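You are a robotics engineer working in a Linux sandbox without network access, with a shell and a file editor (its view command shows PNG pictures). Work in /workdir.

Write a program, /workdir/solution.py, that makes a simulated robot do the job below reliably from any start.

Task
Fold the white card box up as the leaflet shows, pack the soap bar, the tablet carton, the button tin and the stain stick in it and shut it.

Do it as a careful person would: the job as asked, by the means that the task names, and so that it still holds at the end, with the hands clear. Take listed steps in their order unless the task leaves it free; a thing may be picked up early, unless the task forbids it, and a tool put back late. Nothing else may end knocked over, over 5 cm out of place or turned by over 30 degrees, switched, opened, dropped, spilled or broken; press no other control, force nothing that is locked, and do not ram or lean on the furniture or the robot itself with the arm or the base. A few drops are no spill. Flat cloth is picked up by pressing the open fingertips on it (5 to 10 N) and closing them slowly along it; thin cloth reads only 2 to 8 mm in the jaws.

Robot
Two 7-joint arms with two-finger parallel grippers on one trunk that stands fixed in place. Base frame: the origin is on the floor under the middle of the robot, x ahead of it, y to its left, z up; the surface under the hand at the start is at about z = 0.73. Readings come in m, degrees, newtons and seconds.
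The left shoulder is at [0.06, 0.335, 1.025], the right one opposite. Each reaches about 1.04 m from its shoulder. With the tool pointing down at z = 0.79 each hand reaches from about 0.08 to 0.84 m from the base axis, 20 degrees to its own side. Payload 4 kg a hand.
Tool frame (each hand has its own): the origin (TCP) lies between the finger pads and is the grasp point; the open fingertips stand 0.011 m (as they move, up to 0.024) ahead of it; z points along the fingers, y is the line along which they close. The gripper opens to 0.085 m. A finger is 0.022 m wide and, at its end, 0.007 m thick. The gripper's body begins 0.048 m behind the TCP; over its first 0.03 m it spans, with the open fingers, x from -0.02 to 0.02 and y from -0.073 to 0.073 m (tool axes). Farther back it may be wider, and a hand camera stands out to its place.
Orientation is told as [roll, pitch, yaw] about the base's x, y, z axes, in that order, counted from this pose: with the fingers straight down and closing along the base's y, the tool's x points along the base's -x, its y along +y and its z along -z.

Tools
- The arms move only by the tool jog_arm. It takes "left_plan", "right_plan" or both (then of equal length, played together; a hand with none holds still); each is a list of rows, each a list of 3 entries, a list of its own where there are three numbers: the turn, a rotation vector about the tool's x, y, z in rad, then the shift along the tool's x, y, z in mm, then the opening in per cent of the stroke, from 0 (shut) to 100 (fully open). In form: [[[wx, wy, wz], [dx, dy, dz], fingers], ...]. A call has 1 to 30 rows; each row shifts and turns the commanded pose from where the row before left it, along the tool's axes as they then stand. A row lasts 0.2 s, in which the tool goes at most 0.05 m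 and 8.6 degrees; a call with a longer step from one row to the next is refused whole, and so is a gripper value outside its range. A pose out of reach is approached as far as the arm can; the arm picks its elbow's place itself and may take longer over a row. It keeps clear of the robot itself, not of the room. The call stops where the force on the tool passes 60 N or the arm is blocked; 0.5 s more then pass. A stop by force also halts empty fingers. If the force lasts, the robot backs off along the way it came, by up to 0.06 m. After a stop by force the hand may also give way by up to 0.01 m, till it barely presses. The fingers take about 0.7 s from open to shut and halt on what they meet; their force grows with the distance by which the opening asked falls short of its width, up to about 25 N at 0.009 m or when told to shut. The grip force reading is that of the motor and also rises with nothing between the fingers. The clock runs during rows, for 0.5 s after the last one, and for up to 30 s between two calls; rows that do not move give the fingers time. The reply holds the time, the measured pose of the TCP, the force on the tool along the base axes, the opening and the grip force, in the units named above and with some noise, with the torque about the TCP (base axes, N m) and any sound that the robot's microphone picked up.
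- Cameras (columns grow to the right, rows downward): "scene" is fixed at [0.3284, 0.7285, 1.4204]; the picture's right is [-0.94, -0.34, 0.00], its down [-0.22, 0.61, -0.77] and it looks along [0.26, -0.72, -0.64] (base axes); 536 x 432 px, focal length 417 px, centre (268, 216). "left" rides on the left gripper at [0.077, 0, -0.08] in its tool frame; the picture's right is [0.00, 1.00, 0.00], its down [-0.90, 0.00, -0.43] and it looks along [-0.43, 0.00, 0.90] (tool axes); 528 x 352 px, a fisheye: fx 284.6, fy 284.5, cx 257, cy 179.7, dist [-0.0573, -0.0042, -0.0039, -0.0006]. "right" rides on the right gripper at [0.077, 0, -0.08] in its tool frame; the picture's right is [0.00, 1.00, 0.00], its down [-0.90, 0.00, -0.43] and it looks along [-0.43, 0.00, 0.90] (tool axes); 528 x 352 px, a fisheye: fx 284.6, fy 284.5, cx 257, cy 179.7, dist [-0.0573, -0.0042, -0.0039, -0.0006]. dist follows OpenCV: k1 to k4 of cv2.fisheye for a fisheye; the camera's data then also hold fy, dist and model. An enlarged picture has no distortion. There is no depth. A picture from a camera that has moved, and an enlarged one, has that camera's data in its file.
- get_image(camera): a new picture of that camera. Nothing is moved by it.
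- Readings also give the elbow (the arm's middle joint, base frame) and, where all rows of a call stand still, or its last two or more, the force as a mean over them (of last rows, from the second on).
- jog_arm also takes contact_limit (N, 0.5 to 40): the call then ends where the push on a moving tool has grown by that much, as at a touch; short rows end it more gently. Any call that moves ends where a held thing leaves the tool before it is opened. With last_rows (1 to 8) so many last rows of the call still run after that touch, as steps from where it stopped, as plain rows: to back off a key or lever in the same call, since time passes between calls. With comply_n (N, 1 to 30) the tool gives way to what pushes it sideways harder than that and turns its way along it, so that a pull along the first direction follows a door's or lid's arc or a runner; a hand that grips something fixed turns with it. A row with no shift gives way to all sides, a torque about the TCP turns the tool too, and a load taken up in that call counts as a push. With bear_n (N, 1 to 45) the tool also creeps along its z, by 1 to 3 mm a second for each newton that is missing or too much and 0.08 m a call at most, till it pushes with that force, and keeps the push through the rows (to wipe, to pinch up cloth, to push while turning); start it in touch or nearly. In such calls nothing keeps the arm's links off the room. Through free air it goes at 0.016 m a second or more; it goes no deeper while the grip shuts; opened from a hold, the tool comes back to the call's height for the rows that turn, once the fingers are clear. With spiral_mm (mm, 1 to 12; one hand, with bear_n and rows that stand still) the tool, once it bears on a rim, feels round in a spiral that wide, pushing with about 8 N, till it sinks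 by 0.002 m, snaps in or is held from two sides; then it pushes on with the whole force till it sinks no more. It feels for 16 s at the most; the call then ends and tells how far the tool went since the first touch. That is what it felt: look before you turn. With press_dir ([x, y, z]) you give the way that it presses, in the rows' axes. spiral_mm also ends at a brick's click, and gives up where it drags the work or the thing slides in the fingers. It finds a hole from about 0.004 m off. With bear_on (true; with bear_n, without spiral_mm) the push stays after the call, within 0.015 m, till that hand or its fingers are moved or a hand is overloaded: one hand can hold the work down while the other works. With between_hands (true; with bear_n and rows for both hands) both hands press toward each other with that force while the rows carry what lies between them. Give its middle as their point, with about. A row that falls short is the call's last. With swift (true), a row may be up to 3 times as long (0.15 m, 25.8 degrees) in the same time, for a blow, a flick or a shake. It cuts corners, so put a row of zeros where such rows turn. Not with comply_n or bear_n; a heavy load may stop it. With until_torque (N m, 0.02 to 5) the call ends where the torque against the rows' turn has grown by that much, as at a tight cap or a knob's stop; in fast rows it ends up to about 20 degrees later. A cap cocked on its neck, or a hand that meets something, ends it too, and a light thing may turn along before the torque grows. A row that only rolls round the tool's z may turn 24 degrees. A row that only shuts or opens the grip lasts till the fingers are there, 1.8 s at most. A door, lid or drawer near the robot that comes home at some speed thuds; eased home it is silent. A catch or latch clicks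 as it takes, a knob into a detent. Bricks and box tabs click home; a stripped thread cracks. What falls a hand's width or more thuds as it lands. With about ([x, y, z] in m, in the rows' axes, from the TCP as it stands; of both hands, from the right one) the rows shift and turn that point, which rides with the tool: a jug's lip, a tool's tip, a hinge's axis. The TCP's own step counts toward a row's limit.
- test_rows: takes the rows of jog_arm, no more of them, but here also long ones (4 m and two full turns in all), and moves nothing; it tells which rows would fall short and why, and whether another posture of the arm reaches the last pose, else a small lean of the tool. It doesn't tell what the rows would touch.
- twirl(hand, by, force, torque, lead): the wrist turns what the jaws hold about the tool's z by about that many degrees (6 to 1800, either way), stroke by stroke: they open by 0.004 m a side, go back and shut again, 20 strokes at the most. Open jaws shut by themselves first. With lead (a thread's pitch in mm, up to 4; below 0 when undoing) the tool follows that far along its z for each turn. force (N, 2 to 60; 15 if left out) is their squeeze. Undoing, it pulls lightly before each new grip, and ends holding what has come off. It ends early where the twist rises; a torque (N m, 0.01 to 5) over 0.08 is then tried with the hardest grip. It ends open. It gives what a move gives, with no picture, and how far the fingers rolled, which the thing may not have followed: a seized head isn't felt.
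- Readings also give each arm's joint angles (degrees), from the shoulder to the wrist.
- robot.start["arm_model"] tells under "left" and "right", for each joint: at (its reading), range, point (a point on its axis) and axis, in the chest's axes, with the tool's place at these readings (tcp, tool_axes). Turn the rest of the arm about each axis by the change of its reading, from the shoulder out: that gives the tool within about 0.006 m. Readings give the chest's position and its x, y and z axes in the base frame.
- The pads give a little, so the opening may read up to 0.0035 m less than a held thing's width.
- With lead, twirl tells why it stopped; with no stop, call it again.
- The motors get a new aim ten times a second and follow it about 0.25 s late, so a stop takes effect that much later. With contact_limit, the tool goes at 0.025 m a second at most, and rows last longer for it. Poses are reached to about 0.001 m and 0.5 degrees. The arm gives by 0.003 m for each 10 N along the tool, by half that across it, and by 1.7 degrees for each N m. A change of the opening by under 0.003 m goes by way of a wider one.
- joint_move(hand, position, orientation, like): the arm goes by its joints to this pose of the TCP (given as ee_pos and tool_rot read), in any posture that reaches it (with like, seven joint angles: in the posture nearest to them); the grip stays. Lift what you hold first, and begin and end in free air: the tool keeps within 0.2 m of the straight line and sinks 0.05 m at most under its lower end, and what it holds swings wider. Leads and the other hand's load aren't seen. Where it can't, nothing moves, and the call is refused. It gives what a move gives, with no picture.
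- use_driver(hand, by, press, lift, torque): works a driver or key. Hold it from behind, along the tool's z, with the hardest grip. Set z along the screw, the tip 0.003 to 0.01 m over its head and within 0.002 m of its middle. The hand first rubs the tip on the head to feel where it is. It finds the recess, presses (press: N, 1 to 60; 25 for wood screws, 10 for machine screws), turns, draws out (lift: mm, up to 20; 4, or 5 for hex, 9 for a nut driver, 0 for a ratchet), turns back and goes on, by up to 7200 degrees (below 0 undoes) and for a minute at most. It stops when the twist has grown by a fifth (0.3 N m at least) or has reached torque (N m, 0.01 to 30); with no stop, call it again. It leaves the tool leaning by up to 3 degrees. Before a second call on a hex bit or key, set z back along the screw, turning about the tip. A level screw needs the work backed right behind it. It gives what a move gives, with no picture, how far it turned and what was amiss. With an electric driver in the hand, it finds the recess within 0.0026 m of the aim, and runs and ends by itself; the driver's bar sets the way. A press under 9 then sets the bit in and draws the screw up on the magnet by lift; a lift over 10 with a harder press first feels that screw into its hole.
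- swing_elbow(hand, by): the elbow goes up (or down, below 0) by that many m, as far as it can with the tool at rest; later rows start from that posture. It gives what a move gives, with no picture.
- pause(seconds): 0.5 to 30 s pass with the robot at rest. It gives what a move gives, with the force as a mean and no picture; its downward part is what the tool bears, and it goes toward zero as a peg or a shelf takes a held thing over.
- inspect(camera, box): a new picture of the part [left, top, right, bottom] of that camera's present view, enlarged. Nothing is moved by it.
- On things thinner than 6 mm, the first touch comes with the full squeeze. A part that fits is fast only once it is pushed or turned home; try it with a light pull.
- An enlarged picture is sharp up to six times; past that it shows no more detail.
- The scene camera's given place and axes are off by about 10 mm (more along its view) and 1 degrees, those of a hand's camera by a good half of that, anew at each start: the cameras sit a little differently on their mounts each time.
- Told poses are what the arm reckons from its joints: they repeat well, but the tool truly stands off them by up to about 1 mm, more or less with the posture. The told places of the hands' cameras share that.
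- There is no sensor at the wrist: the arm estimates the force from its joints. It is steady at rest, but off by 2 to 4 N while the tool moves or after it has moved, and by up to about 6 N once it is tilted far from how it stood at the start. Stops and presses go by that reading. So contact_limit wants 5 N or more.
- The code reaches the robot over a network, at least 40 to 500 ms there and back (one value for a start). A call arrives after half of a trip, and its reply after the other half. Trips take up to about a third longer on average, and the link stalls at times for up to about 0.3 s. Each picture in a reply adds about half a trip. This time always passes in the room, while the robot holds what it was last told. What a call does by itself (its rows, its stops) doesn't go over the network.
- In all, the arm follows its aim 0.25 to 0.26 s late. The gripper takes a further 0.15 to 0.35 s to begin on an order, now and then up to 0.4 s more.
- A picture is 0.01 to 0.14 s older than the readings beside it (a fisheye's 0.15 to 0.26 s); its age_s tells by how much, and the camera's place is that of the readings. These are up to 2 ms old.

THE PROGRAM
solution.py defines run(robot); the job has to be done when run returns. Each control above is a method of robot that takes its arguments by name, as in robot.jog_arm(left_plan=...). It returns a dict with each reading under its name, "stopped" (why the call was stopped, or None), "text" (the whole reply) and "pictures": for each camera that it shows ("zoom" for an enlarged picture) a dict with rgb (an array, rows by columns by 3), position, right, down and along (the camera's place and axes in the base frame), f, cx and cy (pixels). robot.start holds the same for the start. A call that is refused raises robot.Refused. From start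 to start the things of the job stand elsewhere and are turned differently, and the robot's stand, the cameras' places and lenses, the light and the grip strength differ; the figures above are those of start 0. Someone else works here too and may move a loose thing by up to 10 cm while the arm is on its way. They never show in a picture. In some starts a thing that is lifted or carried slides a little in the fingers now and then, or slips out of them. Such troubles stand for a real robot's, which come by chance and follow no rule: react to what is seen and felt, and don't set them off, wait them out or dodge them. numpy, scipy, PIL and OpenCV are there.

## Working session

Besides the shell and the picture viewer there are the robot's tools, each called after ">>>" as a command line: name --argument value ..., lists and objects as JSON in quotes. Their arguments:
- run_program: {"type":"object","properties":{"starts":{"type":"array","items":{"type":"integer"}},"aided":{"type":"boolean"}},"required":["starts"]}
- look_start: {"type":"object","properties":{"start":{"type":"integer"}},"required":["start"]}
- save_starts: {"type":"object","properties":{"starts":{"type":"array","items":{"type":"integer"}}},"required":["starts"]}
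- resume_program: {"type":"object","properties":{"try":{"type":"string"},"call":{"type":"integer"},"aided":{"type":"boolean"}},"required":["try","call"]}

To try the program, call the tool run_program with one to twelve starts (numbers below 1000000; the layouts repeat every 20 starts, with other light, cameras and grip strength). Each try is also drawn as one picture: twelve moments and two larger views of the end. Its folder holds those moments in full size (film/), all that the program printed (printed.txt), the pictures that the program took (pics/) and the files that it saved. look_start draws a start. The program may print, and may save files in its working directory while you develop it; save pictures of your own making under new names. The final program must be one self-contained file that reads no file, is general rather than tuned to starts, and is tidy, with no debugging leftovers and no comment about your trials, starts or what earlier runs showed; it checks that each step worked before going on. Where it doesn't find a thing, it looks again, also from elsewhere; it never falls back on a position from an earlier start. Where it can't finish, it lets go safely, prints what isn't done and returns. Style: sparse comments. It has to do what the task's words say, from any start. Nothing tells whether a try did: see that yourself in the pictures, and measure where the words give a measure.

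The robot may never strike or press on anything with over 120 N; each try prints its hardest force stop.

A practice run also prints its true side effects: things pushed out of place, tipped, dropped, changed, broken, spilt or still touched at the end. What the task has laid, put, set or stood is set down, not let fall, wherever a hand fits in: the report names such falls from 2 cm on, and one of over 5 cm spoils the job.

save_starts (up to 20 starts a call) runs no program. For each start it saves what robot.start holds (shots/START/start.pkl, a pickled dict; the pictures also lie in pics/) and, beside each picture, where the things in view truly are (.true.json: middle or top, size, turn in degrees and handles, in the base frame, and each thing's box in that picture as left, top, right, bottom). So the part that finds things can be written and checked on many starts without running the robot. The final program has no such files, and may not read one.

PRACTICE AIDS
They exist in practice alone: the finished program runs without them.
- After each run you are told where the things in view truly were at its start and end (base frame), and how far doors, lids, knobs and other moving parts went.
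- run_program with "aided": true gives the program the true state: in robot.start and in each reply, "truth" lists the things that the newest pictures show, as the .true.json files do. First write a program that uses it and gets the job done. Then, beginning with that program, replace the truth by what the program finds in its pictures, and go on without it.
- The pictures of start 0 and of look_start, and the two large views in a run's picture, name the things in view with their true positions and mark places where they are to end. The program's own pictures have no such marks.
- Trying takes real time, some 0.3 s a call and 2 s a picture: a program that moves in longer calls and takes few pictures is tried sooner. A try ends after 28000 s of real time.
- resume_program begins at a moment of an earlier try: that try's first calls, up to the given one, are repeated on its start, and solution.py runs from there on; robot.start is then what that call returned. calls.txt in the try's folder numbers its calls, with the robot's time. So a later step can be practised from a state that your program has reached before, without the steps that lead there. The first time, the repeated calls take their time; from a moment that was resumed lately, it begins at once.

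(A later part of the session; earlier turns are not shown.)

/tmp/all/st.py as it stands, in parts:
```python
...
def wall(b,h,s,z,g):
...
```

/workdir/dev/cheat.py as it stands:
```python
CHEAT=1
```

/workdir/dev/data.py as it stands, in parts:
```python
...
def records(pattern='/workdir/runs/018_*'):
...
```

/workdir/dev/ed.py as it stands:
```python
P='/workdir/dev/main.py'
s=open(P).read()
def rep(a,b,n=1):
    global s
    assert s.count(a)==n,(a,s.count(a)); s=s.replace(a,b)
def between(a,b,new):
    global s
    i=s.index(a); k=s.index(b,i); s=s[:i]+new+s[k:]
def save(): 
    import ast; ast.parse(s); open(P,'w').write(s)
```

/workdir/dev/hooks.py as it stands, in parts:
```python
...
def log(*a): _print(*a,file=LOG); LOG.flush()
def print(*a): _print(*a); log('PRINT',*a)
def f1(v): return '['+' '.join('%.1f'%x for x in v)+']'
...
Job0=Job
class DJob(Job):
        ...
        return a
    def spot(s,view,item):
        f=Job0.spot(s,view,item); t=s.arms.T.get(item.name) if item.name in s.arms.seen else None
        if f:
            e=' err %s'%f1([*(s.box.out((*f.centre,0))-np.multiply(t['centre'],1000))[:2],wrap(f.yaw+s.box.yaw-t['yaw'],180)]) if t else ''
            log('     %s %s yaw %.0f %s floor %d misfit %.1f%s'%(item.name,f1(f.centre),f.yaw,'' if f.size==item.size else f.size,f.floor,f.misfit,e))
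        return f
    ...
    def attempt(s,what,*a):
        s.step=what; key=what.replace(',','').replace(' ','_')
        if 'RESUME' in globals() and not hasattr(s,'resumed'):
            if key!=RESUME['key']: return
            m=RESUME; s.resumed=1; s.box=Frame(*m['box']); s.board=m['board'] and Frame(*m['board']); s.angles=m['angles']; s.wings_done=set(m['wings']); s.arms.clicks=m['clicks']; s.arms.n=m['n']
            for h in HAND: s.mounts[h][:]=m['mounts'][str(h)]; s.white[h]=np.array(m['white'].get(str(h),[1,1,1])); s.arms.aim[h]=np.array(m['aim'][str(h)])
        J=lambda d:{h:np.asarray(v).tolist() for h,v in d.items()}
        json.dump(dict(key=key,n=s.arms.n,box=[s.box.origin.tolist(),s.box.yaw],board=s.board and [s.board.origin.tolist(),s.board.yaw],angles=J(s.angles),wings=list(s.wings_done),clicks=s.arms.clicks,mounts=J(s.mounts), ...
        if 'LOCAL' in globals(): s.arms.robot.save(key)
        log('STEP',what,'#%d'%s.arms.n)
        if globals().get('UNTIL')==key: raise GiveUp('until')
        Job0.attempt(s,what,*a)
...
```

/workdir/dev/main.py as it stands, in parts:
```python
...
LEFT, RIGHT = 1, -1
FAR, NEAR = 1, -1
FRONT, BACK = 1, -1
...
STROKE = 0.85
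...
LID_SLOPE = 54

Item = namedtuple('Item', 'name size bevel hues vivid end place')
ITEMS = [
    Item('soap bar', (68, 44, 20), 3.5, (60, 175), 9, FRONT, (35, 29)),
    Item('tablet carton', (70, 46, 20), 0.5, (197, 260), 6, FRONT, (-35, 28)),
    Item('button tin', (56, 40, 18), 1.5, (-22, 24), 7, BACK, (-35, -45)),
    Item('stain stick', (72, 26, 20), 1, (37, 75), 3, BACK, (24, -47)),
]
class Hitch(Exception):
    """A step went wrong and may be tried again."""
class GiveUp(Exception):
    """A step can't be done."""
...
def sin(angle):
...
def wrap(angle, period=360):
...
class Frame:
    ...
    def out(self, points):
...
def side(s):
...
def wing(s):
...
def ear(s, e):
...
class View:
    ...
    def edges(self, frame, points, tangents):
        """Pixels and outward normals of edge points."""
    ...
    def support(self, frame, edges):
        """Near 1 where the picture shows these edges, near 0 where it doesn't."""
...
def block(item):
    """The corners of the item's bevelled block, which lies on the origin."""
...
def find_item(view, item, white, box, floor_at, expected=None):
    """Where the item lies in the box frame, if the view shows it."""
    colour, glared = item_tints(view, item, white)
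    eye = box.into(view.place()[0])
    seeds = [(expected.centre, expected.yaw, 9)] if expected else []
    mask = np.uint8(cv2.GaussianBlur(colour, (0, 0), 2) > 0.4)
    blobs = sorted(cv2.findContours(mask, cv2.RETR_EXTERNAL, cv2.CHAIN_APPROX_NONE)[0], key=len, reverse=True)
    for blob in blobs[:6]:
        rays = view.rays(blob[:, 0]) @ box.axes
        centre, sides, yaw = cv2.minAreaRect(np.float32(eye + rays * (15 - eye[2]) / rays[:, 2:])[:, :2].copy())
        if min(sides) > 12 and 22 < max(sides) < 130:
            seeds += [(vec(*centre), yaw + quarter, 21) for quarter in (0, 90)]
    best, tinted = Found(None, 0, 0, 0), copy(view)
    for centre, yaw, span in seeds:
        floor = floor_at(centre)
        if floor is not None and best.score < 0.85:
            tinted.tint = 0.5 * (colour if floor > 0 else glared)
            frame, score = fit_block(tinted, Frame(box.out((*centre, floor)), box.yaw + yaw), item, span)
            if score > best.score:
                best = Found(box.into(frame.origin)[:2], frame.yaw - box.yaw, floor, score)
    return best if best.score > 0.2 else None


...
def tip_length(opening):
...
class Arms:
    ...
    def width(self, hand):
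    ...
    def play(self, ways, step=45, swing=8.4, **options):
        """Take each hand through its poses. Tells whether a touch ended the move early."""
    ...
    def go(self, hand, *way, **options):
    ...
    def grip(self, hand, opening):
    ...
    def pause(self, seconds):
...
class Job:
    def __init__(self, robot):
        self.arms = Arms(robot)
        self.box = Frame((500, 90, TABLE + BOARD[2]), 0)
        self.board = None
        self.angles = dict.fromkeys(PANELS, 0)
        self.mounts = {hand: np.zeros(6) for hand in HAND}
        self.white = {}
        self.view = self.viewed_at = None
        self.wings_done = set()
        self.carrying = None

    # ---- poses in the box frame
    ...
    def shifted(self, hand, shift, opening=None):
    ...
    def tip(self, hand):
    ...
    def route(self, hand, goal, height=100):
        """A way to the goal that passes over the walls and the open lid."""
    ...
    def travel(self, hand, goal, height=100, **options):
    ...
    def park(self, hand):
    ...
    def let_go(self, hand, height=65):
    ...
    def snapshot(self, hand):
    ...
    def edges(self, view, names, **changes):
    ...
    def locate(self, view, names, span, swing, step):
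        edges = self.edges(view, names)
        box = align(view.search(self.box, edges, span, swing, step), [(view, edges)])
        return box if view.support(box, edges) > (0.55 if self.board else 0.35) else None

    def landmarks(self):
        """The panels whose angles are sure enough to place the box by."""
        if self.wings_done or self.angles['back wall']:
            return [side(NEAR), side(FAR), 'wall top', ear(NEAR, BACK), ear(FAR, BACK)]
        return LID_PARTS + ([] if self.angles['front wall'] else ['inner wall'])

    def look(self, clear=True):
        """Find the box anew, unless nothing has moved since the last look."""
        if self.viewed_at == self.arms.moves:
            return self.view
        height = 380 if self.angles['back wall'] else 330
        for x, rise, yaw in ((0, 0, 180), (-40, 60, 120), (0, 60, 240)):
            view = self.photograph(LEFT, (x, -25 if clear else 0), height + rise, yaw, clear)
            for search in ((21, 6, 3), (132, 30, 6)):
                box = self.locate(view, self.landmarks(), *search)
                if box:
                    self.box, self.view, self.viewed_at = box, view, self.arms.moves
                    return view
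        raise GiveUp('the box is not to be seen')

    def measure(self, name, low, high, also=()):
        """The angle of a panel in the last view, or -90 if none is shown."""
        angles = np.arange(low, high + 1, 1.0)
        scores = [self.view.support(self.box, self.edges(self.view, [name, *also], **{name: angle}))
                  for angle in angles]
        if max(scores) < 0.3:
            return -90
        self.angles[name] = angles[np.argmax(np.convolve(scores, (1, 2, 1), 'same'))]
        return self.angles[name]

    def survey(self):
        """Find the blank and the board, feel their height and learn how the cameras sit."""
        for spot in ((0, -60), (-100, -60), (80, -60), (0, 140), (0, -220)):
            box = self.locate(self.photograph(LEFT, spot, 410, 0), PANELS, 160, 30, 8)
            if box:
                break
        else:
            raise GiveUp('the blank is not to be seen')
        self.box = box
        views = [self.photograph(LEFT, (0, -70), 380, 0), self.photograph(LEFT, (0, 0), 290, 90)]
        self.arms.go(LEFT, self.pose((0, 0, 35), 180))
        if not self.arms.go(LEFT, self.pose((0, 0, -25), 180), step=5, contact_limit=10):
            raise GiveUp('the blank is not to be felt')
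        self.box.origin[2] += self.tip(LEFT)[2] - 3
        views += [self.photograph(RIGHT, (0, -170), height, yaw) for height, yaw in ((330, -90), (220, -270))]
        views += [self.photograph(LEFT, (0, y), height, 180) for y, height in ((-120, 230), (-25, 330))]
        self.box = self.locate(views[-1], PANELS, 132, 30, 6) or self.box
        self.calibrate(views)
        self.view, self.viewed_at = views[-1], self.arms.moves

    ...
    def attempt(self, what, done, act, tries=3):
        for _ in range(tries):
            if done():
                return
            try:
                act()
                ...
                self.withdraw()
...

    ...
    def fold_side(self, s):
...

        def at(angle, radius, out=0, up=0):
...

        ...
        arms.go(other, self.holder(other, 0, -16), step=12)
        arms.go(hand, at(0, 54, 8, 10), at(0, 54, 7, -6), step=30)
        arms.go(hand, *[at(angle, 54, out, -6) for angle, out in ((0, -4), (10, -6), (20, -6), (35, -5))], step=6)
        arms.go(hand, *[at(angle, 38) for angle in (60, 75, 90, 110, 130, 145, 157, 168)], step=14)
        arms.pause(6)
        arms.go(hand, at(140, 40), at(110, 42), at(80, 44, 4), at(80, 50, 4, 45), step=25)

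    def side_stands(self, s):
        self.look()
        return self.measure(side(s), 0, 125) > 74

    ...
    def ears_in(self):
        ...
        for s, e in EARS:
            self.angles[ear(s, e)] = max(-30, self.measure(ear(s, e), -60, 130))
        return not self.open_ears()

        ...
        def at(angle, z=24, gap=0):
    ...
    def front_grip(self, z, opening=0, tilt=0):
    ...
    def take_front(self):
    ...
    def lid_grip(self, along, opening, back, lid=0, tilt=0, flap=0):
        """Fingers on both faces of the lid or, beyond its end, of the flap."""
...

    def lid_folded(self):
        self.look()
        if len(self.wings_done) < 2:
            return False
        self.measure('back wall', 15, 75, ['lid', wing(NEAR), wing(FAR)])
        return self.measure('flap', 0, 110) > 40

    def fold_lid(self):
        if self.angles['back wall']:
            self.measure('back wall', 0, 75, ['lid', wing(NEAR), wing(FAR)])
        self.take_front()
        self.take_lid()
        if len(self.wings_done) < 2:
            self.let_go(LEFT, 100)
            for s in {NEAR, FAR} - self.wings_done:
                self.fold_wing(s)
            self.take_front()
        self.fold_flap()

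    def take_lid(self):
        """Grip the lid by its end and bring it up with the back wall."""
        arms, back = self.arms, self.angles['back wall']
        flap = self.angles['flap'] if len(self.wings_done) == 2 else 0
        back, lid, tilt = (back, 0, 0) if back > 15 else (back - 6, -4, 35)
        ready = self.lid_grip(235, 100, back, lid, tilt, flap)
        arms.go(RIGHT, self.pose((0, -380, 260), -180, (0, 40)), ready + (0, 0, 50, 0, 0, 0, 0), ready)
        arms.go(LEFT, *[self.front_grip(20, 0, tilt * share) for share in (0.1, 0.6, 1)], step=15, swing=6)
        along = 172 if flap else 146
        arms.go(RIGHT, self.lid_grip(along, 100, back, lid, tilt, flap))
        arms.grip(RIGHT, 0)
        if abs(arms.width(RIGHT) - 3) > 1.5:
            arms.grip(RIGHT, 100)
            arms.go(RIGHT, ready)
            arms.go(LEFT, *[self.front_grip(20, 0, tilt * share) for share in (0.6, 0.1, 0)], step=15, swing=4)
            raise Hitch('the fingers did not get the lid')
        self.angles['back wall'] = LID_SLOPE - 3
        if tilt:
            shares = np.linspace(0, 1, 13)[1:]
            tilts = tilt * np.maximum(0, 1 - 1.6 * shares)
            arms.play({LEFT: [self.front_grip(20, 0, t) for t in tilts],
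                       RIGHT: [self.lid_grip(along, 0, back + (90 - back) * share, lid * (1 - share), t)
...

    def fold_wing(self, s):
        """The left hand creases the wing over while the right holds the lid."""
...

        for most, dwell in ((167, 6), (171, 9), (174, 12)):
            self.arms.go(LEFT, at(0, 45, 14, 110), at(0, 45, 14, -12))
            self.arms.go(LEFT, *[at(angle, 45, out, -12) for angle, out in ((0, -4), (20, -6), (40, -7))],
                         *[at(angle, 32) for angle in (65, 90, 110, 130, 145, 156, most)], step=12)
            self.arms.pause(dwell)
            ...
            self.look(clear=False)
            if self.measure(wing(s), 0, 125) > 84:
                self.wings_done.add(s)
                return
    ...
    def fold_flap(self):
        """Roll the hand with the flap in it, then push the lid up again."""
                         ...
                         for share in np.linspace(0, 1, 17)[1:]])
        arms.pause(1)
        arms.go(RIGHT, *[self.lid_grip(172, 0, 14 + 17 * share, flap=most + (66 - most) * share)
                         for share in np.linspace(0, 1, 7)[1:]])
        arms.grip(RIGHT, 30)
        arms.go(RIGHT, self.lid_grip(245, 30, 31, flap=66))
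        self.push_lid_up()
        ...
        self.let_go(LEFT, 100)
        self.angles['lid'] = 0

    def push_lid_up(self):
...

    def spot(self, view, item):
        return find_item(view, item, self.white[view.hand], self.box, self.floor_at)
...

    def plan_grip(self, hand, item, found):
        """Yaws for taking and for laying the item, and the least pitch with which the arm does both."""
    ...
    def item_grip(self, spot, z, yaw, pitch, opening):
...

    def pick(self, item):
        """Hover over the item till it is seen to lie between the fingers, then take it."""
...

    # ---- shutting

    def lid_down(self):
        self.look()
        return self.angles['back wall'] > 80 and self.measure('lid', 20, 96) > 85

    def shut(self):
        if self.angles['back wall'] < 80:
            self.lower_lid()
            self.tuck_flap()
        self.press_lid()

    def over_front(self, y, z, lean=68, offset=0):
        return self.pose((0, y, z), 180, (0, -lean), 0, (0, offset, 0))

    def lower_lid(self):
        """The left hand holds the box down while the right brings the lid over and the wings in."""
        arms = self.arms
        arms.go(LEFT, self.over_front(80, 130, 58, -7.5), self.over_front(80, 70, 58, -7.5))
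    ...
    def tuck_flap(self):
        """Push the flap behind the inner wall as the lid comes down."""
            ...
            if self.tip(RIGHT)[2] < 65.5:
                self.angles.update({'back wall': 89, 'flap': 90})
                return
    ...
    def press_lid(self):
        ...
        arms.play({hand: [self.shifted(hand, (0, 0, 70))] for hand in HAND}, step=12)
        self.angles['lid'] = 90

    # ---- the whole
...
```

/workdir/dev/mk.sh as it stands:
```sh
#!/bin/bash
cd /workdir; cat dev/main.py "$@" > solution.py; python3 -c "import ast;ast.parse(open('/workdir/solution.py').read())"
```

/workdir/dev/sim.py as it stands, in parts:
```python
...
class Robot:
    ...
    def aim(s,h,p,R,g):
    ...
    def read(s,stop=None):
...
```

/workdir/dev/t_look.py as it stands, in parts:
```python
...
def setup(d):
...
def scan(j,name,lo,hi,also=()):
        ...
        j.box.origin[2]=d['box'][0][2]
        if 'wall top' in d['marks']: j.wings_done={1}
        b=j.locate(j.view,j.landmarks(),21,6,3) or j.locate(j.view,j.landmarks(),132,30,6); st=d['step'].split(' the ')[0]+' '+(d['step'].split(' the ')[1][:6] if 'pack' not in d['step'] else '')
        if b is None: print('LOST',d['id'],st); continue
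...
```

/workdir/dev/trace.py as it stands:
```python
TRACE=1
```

```bash
cd /workdir && cat > /tmp/e1.py <<'E'
import sys; sys.path.insert(0,'/workdir/dev')
from ed import *
rep("vivid end place","vivid hint place")
rep("9, FRONT, (35","9, 300, (35"); rep("6, FRONT, (-35","6, 300, (-35"); rep("7, BACK, (-35","7, -450, (-35"); rep("3, BACK, (24","3, -450, (24")
rep("best.score > 0.2 else","best.score > 0.48 else")
rep('''        self.wings_done = set()
        self.carrying = None
''','''        self.creased = set()
        self.laid = set()
        self.found = self.carrying = None
        self.retries = 0
''')
rep("(0.55 if self.board else 0.35)","(0.55 if self.board else 0.3)")
rep("if self.wings_done or self.angles['back wall']:","if self.angles['back wall']:")
between("    def look(self","    def survey(self",'''    def look(self, clear=True):
        """Find the box anew, unless nothing has moved since the last look."""
        def photograph(x, rise, yaw):
            height = 380 if self.angles['back wall'] else 330
            return self.photograph(LEFT, (x, -25 if clear else 0), height + rise, yaw, clear)

        if self.viewed_at == self.arms.moves:
            return self.view
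        for x, rise, yaw in ((0, 0, 180), (-40, 60, 120), (0, 60, 240)):
            view = photograph(x, rise, yaw)
            box = self.locate(view, self.landmarks(), 21, 6, 3) or self.locate(view, self.landmarks(), 132, 30, 6)
            if box:
                self.box = box
                self.view = photograph(0, 0, 180) if rise else view
                self.viewed_at = self.arms.moves
                return self.view
        raise GiveUp('the box is not to be seen')

    def measure(self, name, low, high, also=()):
        """The angle of a panel in the last view, or 0 if it is not in this range."""
        angles = np.arange(low, high + 1, 1.0)
        scores = [self.view.support(self.box, self.edges(self.view, [name, *also], **{name: angle}))
                  for angle in angles]
        if max(scores) < 0.52:
            return 0
        self.angles[name] = angles[np.argmax(np.convolve(np.pad(scores, 1, 'edge'), (1, 2, 1), 'valid'))]
        return self.angles[name]

''')
rep('''        for _ in range(tries):
            if done():
                return
''','''        for self.retries in range(tries):
            if done():
                return
''')
rep('''        arms.go(hand, at(0, 54, 8, 10), at(0, 54, 7, -6), step=30)
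        arms.go(hand, *[at(angle, 54, out, -6) for angle, out in ((0, -4), (10, -6), (20, -6), (35, -5))], step=6)
''','''        arms.go(hand, at(0, 54, 8, 10), at(0, 54, 7, -6), step=30)
        push = (7 if s == NEAR else 5) + 2 * self.retries
        arms.go(hand, at(0, 54, -push, -6), step=6)
        arms.go(hand, at(10, 54, -push - 1, -6), at(20, 54, -push, -6), at(35, 54, -5, -6), step=6)
''')
rep("self.measure(side(s), 0, 125) > 74","self.measure(side(s), 50, 125) > 74")
rep("max(-30, self.measure(ear(s, e), -60, 130))","self.measure(ear(s, e), 45, 130)")
between("    def lid_folded(self","    def fold_wing(self",'''    def lid_folded(self):
        self.look()
        if not self.angles['back wall']:
            return False
        return self.measure('back wall', 5, 75, ['lid', *(self.creased - {'flap'})]) > 15 and 'flap' in self.creased

    def fold_lid(self):
        self.take_front()
        self.take_lid()
        flat_wings = [s for s in (FAR, NEAR) if wing(s) not in self.creased]
        if flat_wings:
            self.let_go(LEFT, 100)
            for s in flat_wings:
                self.fold_wing(s)
            self.take_front()
        self.fold_flap()

    def take_lid(self):
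        """Grip the lid by its end and bring it up with the back wall."""
        arms, back = self.arms, self.angles['back wall']
        back, lid, tilt = (back, 0, 0) if back > 15 else (back - 6, -4, 35)
        ready = self.lid_grip(235, 100, back, lid, tilt)
        arms.go(RIGHT, self.pose((0, -380, 260), -180, (0, 40)), ready + (0, 0, 50, 0, 0, 0, 0), ready)
        arms.go(LEFT, *[self.front_grip(20, 0, tilt * share) for share in (0.1, 0.6, 1)], step=15, swing=6)
        arms.go(RIGHT, self.lid_grip(146, 100, back, lid, tilt))
        arms.grip(RIGHT, 0)
        if abs(arms.width(RIGHT) - 3) > 1.5:
            arms.grip(RIGHT, 100)
            arms.go(RIGHT, ready)
            arms.go(LEFT, *[self.front_grip(20, 0, tilt * share) for share in (0.6, 0.1, 0)], step=15, swing=4)
            raise Hitch('the fingers did not get the lid')
        self.angles['back wall'] = LID_SLOPE - 3
        if tilt:
            shares = np.linspace(0, 1, 13)[1:]
            tilts = tilt * np.maximum(0, 1 - 1.6 * shares)
            arms.play({LEFT: [self.front_grip(20, 0, t) for t in tilts],
                       RIGHT: [self.lid_grip(146, 0, back + (90 - back) * share, lid * (1 - share), t)
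                               for share, t in zip(shares, tilts)]})
            arms.pause(3)
            back = 90
        arms.go(RIGHT, *[self.lid_grip(146, 0, slope) for slope in np.linspace(back, LID_SLOPE, 5)[1:]])

''')
rep("for most, dwell in ((167, 6), (171, 9), (174, 12)):","for push, most, dwell in ((5, 167, 6), (7, 171, 9), (9, 174, 12)):")
rep('''            self.arms.go(LEFT, *[at(angle, 45, out, -12) for angle, out in ((0, -4), (20, -6), (40, -7))],
''','''            self.arms.go(LEFT, at(0, 45, -push, -12), step=12)
            self.arms.go(LEFT, at(20, 45, -push - 2, -12), at(40, 45, -7, -12),
''')
rep('''self.measure(wing(s), 0, 125) > 84:
                self.wings_done.add(s)''','''self.measure(wing(s), 45, 125) > 84:
                self.creased.add(wing(s))''')
rep('''        if abs(arms.width(RIGHT) - 3) > 1.5:
            raise Hitch('the fingers did not get the flap')
''','''        if abs(arms.width(RIGHT) - 3) > 1.5:
            raise Hitch('the fingers did not get the flap')
''')
rep('''        arms.pause(1)
''','''        arms.pause(1)
        if arms.width(RIGHT) < 1.5:
            raise Hitch('the flap slipped out')
        self.creased.add('flap')
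''')
rep("        self.angles['lid'] = 0\n","        self.angles.update(lid=0, flap=63)\n")
between("    def spot(self","    def plan_grip(self",'''    def spot(self, view, item, expected=None):
        return find_item(view, item, self.white[view.hand], self.box, self.floor_at, expected)

    def seek(self, item):
        """Look from more and more places till one shows the item."""
        found = self.spot(self.look(), item)
        hint = 0 if item in self.laid else item.hint
        for y in sorted((420, 280, 150, 50, -290, -430, -560), key=lambda y: abs(y - hint)):
            if found:
                break
            hand = LEFT if y > 0 else RIGHT
            height = 400 if y == -290 else 330 + 20 * self.retries
            found = self.spot(self.photograph(hand, (0, y), height, hand * 270), item)
        return found

    def packed(self, item):
        """Whether the item lies in the box, clear of where the wings and the flap go."""
        self.found = self.seek(item)
        if not self.found:
            return False
        x, y, _ = Frame((*self.found.centre, 0), self.found.yaw).out(block(item)).T
        return abs(x).max() < 89 and -92 < y.min() and y.max() < 76

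''')
between("    def pick(self","    # ---- shutting",'''    def hover(self, hand, item, opening):
        """Stand over the item till it is seen to lie between the fingers."""
        arms, found = self.arms, self.found
        for _ in range(4):
            take, lay, pitch = self.plan_grip(hand, item, found)
            pose = self.item_grip(found.centre, 65 + 20 * (self.retries % 3), take, pitch, opening)
            arms.go(hand, *self.route(hand, pose, 65 if abs(arms.aim[hand] - pose)[:2].max() < 30 else 100), pose)
            before, found = found, found if found.floor > 0 else self.spot(self.snapshot(hand), item, found)
            if not found:
                raise Hitch('it is no longer where it was seen')
            if np.linalg.norm(found.centre - before.centre) < 10 and abs(wrap(found.yaw - before.yaw, 180)) < 10:
                break
        self.found = found
        return take + wrap(found.yaw - take, 180), lay, pitch

    def pick(self, hand, item):
        arms, (_, width, height) = self.arms, item.size
        opening = (width + (10 if self.found.floor > 0 else 15)) / STROKE
        take, lay, pitch = self.hover(hand, item, opening)
        centre, floor = self.found.centre, self.found.floor
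        growth = tip_length(width / STROKE) - tip_length(opening)
        clearance = 5 + 11 * abs(sin(pitch))
        arms.go(hand, self.item_grip(centre, floor + height + 12, take, pitch, opening))
        if arms.go(hand, self.item_grip(centre, floor + clearance + growth, take, pitch, opening),
                   step=5, contact_limit=10):
            arms.go(hand, self.shifted(hand, (0, 0, growth + 1)))
            if self.tip(hand)[2] > floor + height - 3:
                raise Hitch('a finger came down on something')
        arms.grip(hand, 0)
        if min(abs(arms.width(hand) + 1 - across) for across in (width, height)) > 4:
            raise Hitch('the fingers did not get it')
        return lay, pitch, clearance

    def put_in(self, item):
        if not self.found:
            raise Hitch('it is not to be seen')
        arms, hand = self.arms, LEFT if self.found.centre[1] > -100 else RIGHT
        self.park(-hand)
        yaw, pitch, clearance = self.pick(hand, item)

        def over_place(z):
            return self.item_grip(item.place, clearance + z, yaw, pitch, 0)

        self.carrying, width = hand, arms.width(hand)
        arms.go(hand, self.shifted(hand, (0, 0, 20)), step=10)
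        self.travel(hand, over_place(72), clearance + 72, step=35)
        self.laid.add(item)
        if arms.width(hand) < width - 6:
            raise Hitch('it slipped out')
        if not arms.go(hand, over_place(25), step=15, contact_limit=12) or self.tip(hand)[2] < clearance + 30:
            arms.go(hand, over_place(-1), step=4, contact_limit=7)
        arms.grip(hand, (width + 9) / STROKE)
        self.carrying = None
        arms.go(hand, self.shifted(hand, (0, 0, 90)), step=25)

''')
between("    def lid_down(self","    def over_front(self",'''    def lid_down(self):
        """Seen from behind, a raised lid hides the top of the front wall."""
        if self.angles['back wall'] < 80:
            self.look()
            return False
        self.view = self.photograph(LEFT, (0, -170), 330, 180)
        self.angles['lid'] = self.measure('lid', 20, 90, ['flap', 'wall top'])
        return self.angles['lid'] > 83

    def shut(self):
        if self.angles['lid'] < 76:
            self.lower_lid()
            self.tuck_flap()
        self.press_lid()

''')
rep("        self.angles['lid'] = 90\n","")
rep("self.angles.update({'back wall': 89, 'flap': 90})","self.angles.update({'back wall': 89, 'lid': 82, 'flap': 90, wing(NEAR): 90, wing(FAR): 90})")
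save()
E
python3 /tmp/e1.py && python3 - <<'E'
p='/workdir/dev/hooks.py'; s=open(p).read()
s=s.replace("def spot(s,view,item):\n        f=Job0.spot(s,view,item)","def spot(s,view,item,expected=None):\n        f=Job0.spot(s,view,item,expected)")
s=s.replace("log('     %s %s yaw %.0f %s floor %d misfit %.1f%s'%(item.name,f1(f.centre),f.yaw,'' if f.size==item.size else f.size,f.floor,f.misfit,e))","log('     %s %s yaw %.0f floor %d score %.2f%s'%(item.name,f1(f.centre),f.yaw,f.floor,f.score,e))")
s=s.replace("s.wings_done=set(m['wings'])","s.creased=set(m['wings'])").replace("wings=list(s.wings_done)","wings=list(s.creased)")
open(p,'w').write(s)
p='/workdir/dev/t_look.py'; s=open(p).read()
s=s.replace("        if 'wall top' in d['marks']: j.wings_done={1}\n","").replace("j.wings_done","j.angles['back wall']")
open(p,'w').write(s)
E
grep -n "wings_done" dev/main.py dev/hooks.py; python3 -m pyflakes dev/main.py 2>/dev/null; cat dev/sim.py | head -60; for s in 101 102 105 106 109 110 113 115 116 118 119; do grep -h "fold_side" runs/018_start$s/log.txt | tail -4 | sed -n '1,2p' | cut -c1-100 | tr '\n' ' '; echo; done
```

```text
"""my own rough planning model of the blank and grippers (same API as the robot)"""
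import numpy as np, mujoco, pickle, json, glob, cv2, sys, os
from scipy.spatial.transform import Rotation as Rot
A=np.array; R0=np.diag([-1.,1,-1]); W='/workdir/'
def tip_len(g):
    s=(g*0.85/2-5)/57.15
    return 24-57.15*(1-np.sqrt(1-s*s))
def rect(x0,x1,y0,y1): return [(x0,y0),(x1,y0),(x1,y1),(x0,y1)]
PAN={'base':(None,None,None,rect(-95,95,-85,85),0,'')}
for t,s,n in(('N',-1,'right'),('F',1,'left')):
    m=lambda P:[(s*x,y) for x,y in P]
    PAN['s'+t]=('base',(s*96.5,0),(0,-s,0),m(rect(96.5,150,-85,85)),167,n+' side')
    for e,k,w in(('ef',1,'front'),('eb',-1,'back')):
        PAN[e+t]=('s'+t,(0,k*83.5),(k,0,0),m([(100.2,k*83.5),(147.5,k*83.5),(147.5,k*123),(139,k*143),(100.2,k*143)]),51,n+' '+w+' ear')
PAN['fw']=('base',(0,86.5),(1,0,0),rect(-98,98,86.5,139.5),196,'front wall')
PAN['wt']=('fw',(0,139.5),(1,0,0),rect(-95,95,139.5,146.5),190,'wall top')
PAN['iw']=('wt',(0,146.5),(1,0,0),[(-94,146.5),(94,146.5),(91,197.5),(-91,197.5)],188,'inner wall')
PAN['bw']=('base',(0,-86.5),(-1,0,0),rect(-97,97,-139.5,-86.5),194,'back wall')
PAN['lid']=('bw',(0,-139.5),(-1,0,0),rect(-93,93,-302.5,-139.5),186,'lid')
for t,s,n in(('N',-1,'right'),('F',1,'left')):
    PAN['w'+t]=('lid',(s*92,0),(0,-s,0),[(s*x,y) for x,y in[(92,-145),(109,-150),(121,-159),(131,-175),(137,-196),(137,-282),(92,-299)]],156,n+' lid wing')
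PAN['flap']=('lid',(0,-302.5),(-1,0,0),[(-90,-302.5),(90,-302.5),(79,-347.5),(-79,-347.5)],180,'lid flap')
ITEMS={'soap bar':(.3,.6,.28),'tablet carton':(.2,.42,.78),'button tin':(.7,.18,.15),'stain stick':(.8,.66,.2)}
def st(v): return ' '.join('%.6g'%x for x in np.ravel(v))
def layout(n):
    T={}
    for f in glob.glob(W+f'shots/{n%20}/pics/*.true.json'):
        for t in json.load(open(f))['things']: T[t['name']]=t
    return T
def build(T,mu):
    ms=[]; tips=[]
    def mesh(name,V): ms.append(f'<mesh name="{name}" vertex="{st(A(V)/1000)}"/>')
    def body(k):
        p,h,ax,P,L,_=PAN[k]
        mesh(k,[(x,y,z) for x,y in P for z in(0,3)])
        j='' if p is None else f'<joint name="{k}" pos="{h[0]/1000} {h[1]/1000} .0015" axis="{st(ax)}" stiffness="{.27*L/167}" damping="{.004*L/167}" armature="2e-5" frictionloss="{.004*L/167}" range="-90 {97 if k=="wt" else 175}"/>'
        return ('' if p is None else f'<body name="{k}">')+j+f'<geom name="{k}" type="mesh" mesh="{k}" density="190" rgba=".9 .88 .85 1" friction="{mu}"/>'+''.join(body(c) for c in PAN if PAN[c][0]==k)+('' if p is None else '</body>')
    c=A(T['white card box']['centre']); x=f'<body name="base" pos="{c[0]} {c[1]} .742"><freejoint/>{body("base")}</body>'
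    x+=f'<geom name="board" type="box" size=".165 .44 .006" pos="{c[0]} {c[1]-.072} .736" rgba=".82 .67 .5 1" friction=".28" priority="1"/><geom name="table" type="box" size=".4 .9 .02" pos="{c[0]+.21} 0 .71" rgba=".55 .6 .61 1"/>'
    x+=f'<geom name="leaflet" type="box" size=".003 .25 .17" pos="{c[0]+.33} {c[1]} .863" euler="0 40 0" rgba="1 1 1 .0"/>'
    for k,col in ITEMS.items():
        t=T[k]; x+=f'<body name="{k}" pos="{st(t["centre"])}" euler="0 0 {t["yaw"]}"><freejoint/><geom name="{k}" type="box" size="{st(A(t["size"])/2)}" mass=".04" rgba="{st(col)} 1" friction=".4"/></body>'
    for s in(1,-1):
        mesh(f'pad{s}',[(a*w,s*y,z) for a in(1,-1) for w,y,z in[(9,0,0),(9,4,0),(11,7,-3),(11,0,-3),(11,7.5,-19),(11,0,-19)]])
        mesh(f'up{s}',[(a*11,s*y,z) for a in(1,-1) for y,z in[(7.5,-19),(0,-19),(12,-37),(0,-37)]])
        mesh(f'fol{s}',[(a*13,s*y,z) for a in(1,-1) for y,z in[(12,-37),(32,-51),(30,-58),(10,-52),(2,-38)]])
    for h,ct,ca in(('left',2,5),('right',4,3)):
        g=lambda n,a,col='.2 .2 .22': f'<geom name="{h}_{n}" {a} group="{3 if n in ("cam","stalk") else 0}" contype="{ct}" conaffinity="{ca}" mass=".01" rgba="{col} 1" friction=".6" priority="2"/>'
        bx=lambda n,x0,x1,y,z0,z1,col='.2 .2 .22': g(n,f'type="box" size="{st(A([x1-x0,2*y,z1-z0])/2000)}" pos="{st(A([x1+x0,0,z1+z0])/2000)}"',col)
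        x+=f'<body name="{h}" gravcomp="1"><inertial pos="0 0 0" mass="1.5" diaginertia=".01 .01 .01"/>'+''.join(f'<joint name="{h}{i}" type="slide" axis="{st(np.eye(3)[i])}" stiffness="1700" damping="90"/>' for i in range(3))+f'<joint name="{h}R" type="ball" stiffness="33" damping="1"/>'
        x+='<body gravcomp="1">'+bx('palm',-20,20,38,-80,-48)+bx('palm2',-32,32,44,-105,-80)+g('cyl','type="cylinder" size=".04 .03" pos="0 0 -.135"')+g('wrist','type="capsule" size=".046 .07" pos="0 0 -.24"','.8 .8 .8')
        x+=bx('cam',64,102,16,-122,-80,'.3 .1 .1')+bx('stalk',30,70,12,-125,-105)+bx('xbox',-62,-25,23,-130,-86)+bx('vis',30,76,46,-192,-148,'.8 .8 .8')+'</body>'
        for s in(1,-1):
            for n,sz in(('cou','.013 .006 .024'),('spr','.019 .005 .028'),('drv','.02 .006 .016')): x+=f'<body name="{h}_{n}{s}" gravcomp="1" pos="0.001 0.01 -.07" euler="10 0 0">'+g(f'{n}{s}',f'type="box" size="{sz}"')+'</body>'
        for s in(1,-1):
            x+=f'<body name="{h}f{s}" gravcomp="1"><joint name="{h}y{s}" type="slide" axis="0 {s} 0" range="0 .043" solreflimit=".003 1" solimplimit=".99 .999 .001" damping="60" armature=".3"/><joint name="{h}z{s}" type="slide" axis="0 0 1" stiffness="20000" damping="100" armature=".3"/><inertial pos="0 0 0" mass=".01" diaginertia="1e-5 1e-5 1e-5"/>'+'</body>'
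            tips.append(f'<body gravcomp="1"><joint name="{h}c{s}" pos="0 {s*.026} -.052" axis="{s} 0 0" range="0 70" stiffness=".03" springref="-130" damping=".01" armature="2e-4" solreflimit=".002 1" solimplimit=".999 .9999 .001"/>'+''.join(g(f'{n}{s}',f'type="mesh" mesh="{n}{s}"','.1 .3 .4') for n in('pad','up','fol'))+'</body>')
            x=x[:-7]+tips[-1]+'</body>'
        x+='</body>'
    eq=''.join(f'<joint joint1="{h}y1" joint2="{h}y-1" solref=".003 1" solimp=".99 .999 .001"/>' for h in('left','right'))+''.join(f'<joint name="L{k}" joint1="{k}" polycoef="1.5708 0 0 0 0" active="false" solref=".004 1" solimp=".99 .999 .001"/>' for k in('fw','wt','iw'))
     #79 fold_side l[168.0 34.3 -4.7] e[-0.4 -0.9 -0.2] F[-1.9 -0.4 -1.7] w0.0 ns=85 nsbe=-9      #80 fold_side l[149.7 36.5 26.8] e[2.0 1.3 0.1] F[3.7 -0.4 -3.8] w0.0 ns=85 nsbe=-9 fs=38 
     #53 fold_side l[168.9 34.6 -6.0] e[0.4 -0.4 1.1] F[-1.4 1.0 0.8] w0.0 nsbe=-23      #54 fold_side l[150.4 36.8 25.7] e[2.5 1.8 1.7] F[5.6 0.6 -2.7] w0.0 nsbe=-23 fs=37 
     #56 fold_side l[168.0 35.1 -7.7] e[-0.4 0.2 -0.6] F[0.5 0.0 1.9] w0.0 nsbe=-34      #57 fold_side l[150.1 36.7 25.5] e[2.3 1.9 1.4] F[6.0 1.5 -1.4] w0.0 nsbe=-34 fs=37 
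     #54 fold_side l[167.9 34.3 -6.4] e[-0.6 -0.7 0.7] F[-0.6 -0.8 2.1] w0.0 nsfe=-35 nsbe=-35      #55 fold_side l[150.6 36.9 26.4] e[2.7 1.8 2.4] F[7.0 0.3 1.6] w0.0 nsbe=-35 fs=37 
     #52 fold_side l[167.2 35.8 -6.8] e[-1.2 0.8 0.3] F[-1.1 1.0 0.7] w0.0 nsfe=-29 nsbe=-29      #53 fold_side l[150.1 38.1 25.9] e[2.3 3.1 1.8] F[5.3 1.0 -0.9] w0.0 nsbe=-29 fs=38 
     #57 fold_side l[167.8 36.1 -6.6] e[-0.7 1.3 0.5] F[-1.2 -2.1 2.8] w0.0 nsbe=-37      #58 fold_side l[150.4 37.5 25.2] e[2.6 2.7 1.1] F[4.0 -2.8 -1.0] w0.0 nsbe=-37 fs=36 
     #52 fold_side l[168.2 36.9 -8.8] e[-0.3 1.9 -2.0] F[-1.9 -0.6 1.3] w0.0 nsbe=-34      #53 fold_side l[151.1 38.7 23.7] e[3.4 3.7 -0.7] F[3.5 0.3 -1.4] w0.0 nsbe=-34 fs=38 
     #57 fold_side l[168.0 36.0 -6.3] e[-0.4 1.2 0.8] F[0.8 0.3 1.3] w0.0 nsbe=-32      #58 fold_side l[150.6 36.8 25.0] e[2.8 1.9 0.9] F[5.1 -0.9 -3.7] w0.0 nsbe=-32 fs=36 
     #53 fold_side l[167.9 35.4 -6.2] e[-0.6 0.4 0.2] F[0.3 1.1 0.1] w0.0 ns=87 nsbe=-14      #54 fold_side l[150.2 38.0 25.4] e[2.4 3.0 0.6] F[5.1 0.2 -1.6] w0.0 ns=87 nsbe=-14 fs=36 
     #49 fold_side l[168.1 33.9 -5.9] e[-0.4 -1.1 1.2] F[0.0 0.3 0.5] w0.0 nsbe=-39      #50 fold_side l[150.6 34.9 25.7] e[2.7 -0.0 1.6] F[6.1 -0.8 -0.9] w0.0 nsbe=-39 fs=36 
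     #50 fold_side l[167.7 34.0 -8.2] e[-0.7 -0.9 -1.1] F[-0.1 0.6 -0.3] w0.0 nsfe=-40 nsbe=-40      #51 fold_side l[151.0 36.3 24.2] e[3.3 1.4 0.1] F[6.3 0.8 -2.1] w0.0 nsbe=-40 fs=37 
```

```bash
cd /workdir && (OMP_NUM_THREADS=1 timeout 550 python3 dev/sim.py 18 dev/main.py,dev/hooks.py > /tmp/s18.txt 2>&1 & OMP_NUM_THREADS=1 timeout 550 python3 dev/sim.py 3 dev/main.py,dev/hooks.py,dev/cheat.py > /tmp/s3.txt 2>&1; wait); tail -5 /tmp/s18.txt /tmp/s3.txt; cut -c1-150 /tmp/loc18/log.txt | tail -70
```

```text
STEP finding the blank #0
  mounts [1.6 0.8 -3.2 0.2 -0.2 0.2] [4.1 -3.9 -1.0 0.5 -0.1 0.3] sup 0.92 0.98 0.87 0.86 0.93 0.92 board [-0.0 -71.9 0.0 0.0] z 741.7
  #20 t=35 calibrated sup 0.90  err [0.1 -0.1 -0.3 -0.0] 
STEP folding the near side up #20
     ns 106 (0.79) true 0
STEP folding the far side up #20
     fs 106 (0.75) true -0
STEP folding the ears in #20
     ns 106 (0.79) true 0
     fs 106 (0.75) true -0
     fsbe 0 (0.60) true -0
     fsfe 0 (0.47) true -0
     nsbe 0 (0.41) true -0
     nsfe 0 (0.32) true -0
PRINT folding the ears in: the fingers did not get the far side
  #28 t=47 look sup 0.92 moved [-0.1 -0.2 -0.0] err [-0.1 -0.2 -0.3 -0.0] 
     ns 106 (0.78) true 0
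     fs 106 (0.83) true -0
     fsbe 0 (0.47) true -0
     fsfe 0 (0.39) true -0
     nsbe 0 (0.56) true -0
     nsfe 0 (0.34) true -0
PRINT folding the ears in: the fingers did not get the far side
  #36 t=58 look sup 0.92 moved [-0.0 0.1 0.0] err [-0.1 -0.1 -0.3 -0.0] 
     ns 106 (0.78) true 0
     fs 106 (0.82) true -0
     fsbe 0 (0.48) true -0
     fsfe 0 (0.39) true -0
     nsbe 0 (0.56) true -0
     nsfe 0 (0.34) true -0
PRINT folding the ears in: the fingers did not get the far side
  #44 t=70 look sup 0.92 moved [-0.0 -0.2 -0.0] err [-0.1 -0.3 -0.3 -0.0] 
     ns 106 (0.78) true 0
     fs 106 (0.82) true -0
     fsbe 0 (0.48) true -0
     fsfe 0 (0.39) true -0
     nsbe 0 (0.55) true -0
     nsfe 0 (0.35) true -0
PRINT Stopped: folding the ears in did not work. Not done: folding the ears in; locking the front wall; folding the lid, its wings and its flap; packitail: option used in invalid context -- 5
```

```bash
cd /workdir && cat > dev/t_flat.py <<'E'
import sys; sys.path.insert(0,'dev')
from t_look import *
R=[d for d in records(*sys.argv[1:]) if d['who'] in('look','survey')]; M=collections.defaultdict(list)
for d in R:
    j=setup(d); tb=d['tbox']
    if tb is None or abs(d['picture']['right'][1])<.95 or d['hand']<0: continue
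    if d['who']=='survey' and not (320<d['picture']['position'][2]*1000-742<340): continue
    j.box=m.Frame((*tb.origin[:2],742),tb.yaw); b=j.locate(j.view,j.landmarks(),21,6,3)
    if not b: continue
    j.box=b
    def meas(n,lo,hi,k):
        t=d['true'][n]; A,S=scan(j,n,lo,hi); z=scan(j,n,0,0)[1][0]; M[k,t>55].append((S.max(),z,S.max()-z,A[S.argmax()]))
    if 'side up' in d['step'] or d['who']=='survey':
        for s in (-1,1): meas(m.side(s),50,125,m.side(s))
    if 'ears' in d['step']:
        for s,e in m.EARS: meas(m.ear(s,e),45,130,'ear')
    if 'lid' in d['step'] and d['angles']['back wall'] and d['true']['flap']<20:
        for s in (1,-1): meas(m.wing(s),45,125,'wing')
for k,v in sorted(M.items()): v=np.array(v); print(k,len(v),'best',v[:,0].min().round(2),v[:,0].max().round(2),'flat',v[:,1].min().round(2),v[:,1].max().round(2),'diff',v[:,2].min().round(2),v[:,2].max().round(2),'at',v[:,3].min(),v[:,3].max())
E
OMP_NUM_THREADS=1 python3 dev/t_flat.py; tail -n 30 /tmp/loc3/log.txt | cut -c1-150
```

```text
('ear', True) 44 best 0.73 0.97 flat 0.01 0.22 diff 0.61 0.92 at 88.0 96.0
('far side', False) 67 best 0.12 0.31 flat 0.0 1.0 diff -0.86 0.31 at 101.0 108.0
('far side', True) 11 best 0.97 0.99 flat 0.0 0.0 diff 0.97 0.99 at 85.0 91.0
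('near side', False) 44 best 0.11 0.28 flat 0.0 1.0 diff -0.87 0.19 at 58.0 109.0
('near side', True) 34 best 0.85 0.99 flat 0.0 0.53 diff 0.45 0.98 at 84.0 93.0
('wing', False) 12 best 0.05 0.14 flat 0.21 0.68 diff -0.57 -0.15 at 59.0 107.0
('wing', True) 34 best 0.67 0.92 flat 0.05 0.25 diff 0.51 0.81 at 88.0 95.0
  #138 t=214 look sup 0.72 moved [0.2 -0.0 -0.1] err [0.2 0.3 -0.3 -0.1] 
  #157 t=245 look sup 0.86 moved [-2.1 6.4 0.2] err [0.1 -0.0 -0.3 -0.1] bw=49 lid=4 fw=93
     fw 92 (0.73) true 93
  #164 t=256 look sup 0.90 moved [2.1 -0.5 -0.3] err [-0.1 0.1 -0.3 -0.1] bw=50 lid=4 fw=93
     nw 88 (0.82) true 88
  #184 t=286 look sup 0.87 moved [-0.3 0.0 -0.1] err [-0.3 -0.1 -0.3 -0.1] bw=40 lid=-2 flap=66 fw=93
     bw 39 (0.88) true 40
STEP packing the soap bar #184
     soap bar [70.9 275.3] yaw 47 floor 0 score 0.83 err [-0.1 -0.5 1.0]
     soap bar [71.6 276.6] yaw 46 floor 0 score 0.87 err [0.6 0.9 -0.6]
  #197 t=305 look sup 0.89 moved [0.3 0.0 0.0] err [-0.0 0.0 -0.3 -0.1] bw=40 lid=-2 flap=66 fw=93
     soap bar [35.3 28.6] yaw 90 floor 3 score 0.82 err [0.5 0.6 0.3]
STEP packing the tablet carton #197
     tablet carton [-24.3 296.5] yaw 161 floor 0 score 0.99 err [-0.0 0.3 0.3]
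     tablet carton [-23.9 296.2] yaw 160 floor 0 score 1.00 err [0.3 -0.0 -0.1]
  #210 t=324 look sup 0.87 moved [-0.2 -0.1 -0.0] err [-0.3 -0.0 -0.3 -0.1] bw=40 lid=-2 flap=66 fw=93
     tablet carton [-35.1 28.7] yaw 90 floor 3 score 0.95 err [-0.3 0.3 0.0]
STEP packing the button tin #210
     button tin [171.1 -347.7] yaw 78 floor 0 score 0.62 err [9.5 -2.0 0.6]
     button tin [161.4 -347.2] yaw 78 floor 0 score 0.95 err [-0.3 -1.4 -0.0]
  #225 t=350 look sup 0.87 moved [-0.2 -0.0 -0.0] err [-0.3 -0.0 -0.3 -0.1] bw=40 lid=-2 flap=66 fw=93
     button tin [-34.8 -43.7] yaw 90 floor 3 score 0.96 err [0.2 -0.0 0.1]
STEP packing the stain stick #225
     stain stick [-83.9 -417.0] yaw 97 floor 0 score 0.94 err [0.0 -1.0 -0.3]
     stain stick [-83.7 -417.3] yaw 97 floor 0 score 0.97 err [0.2 -1.2 -0.1]
  #242 t=377 look sup 0.87 moved [-0.1 -0.1 -0.1] err [-0.2 -0.0 -0.3 -0.1] bw=40 lid=-2 flap=66 fw=93
     stain stick [24.3 -46.8] yaw 90 floor 3 score 0.92 err [0.2 0.0 0.0]
STEP shutting the box #242
     lid 90 (0.98) true 94
PRINT The box is folded, packed and shut.
```

```bash
cd /workdir && cp dev/main.py dev/main_019.py && dev/mk.sh dev/hooks.py dev/trace.py
```

```text
(no output)
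```

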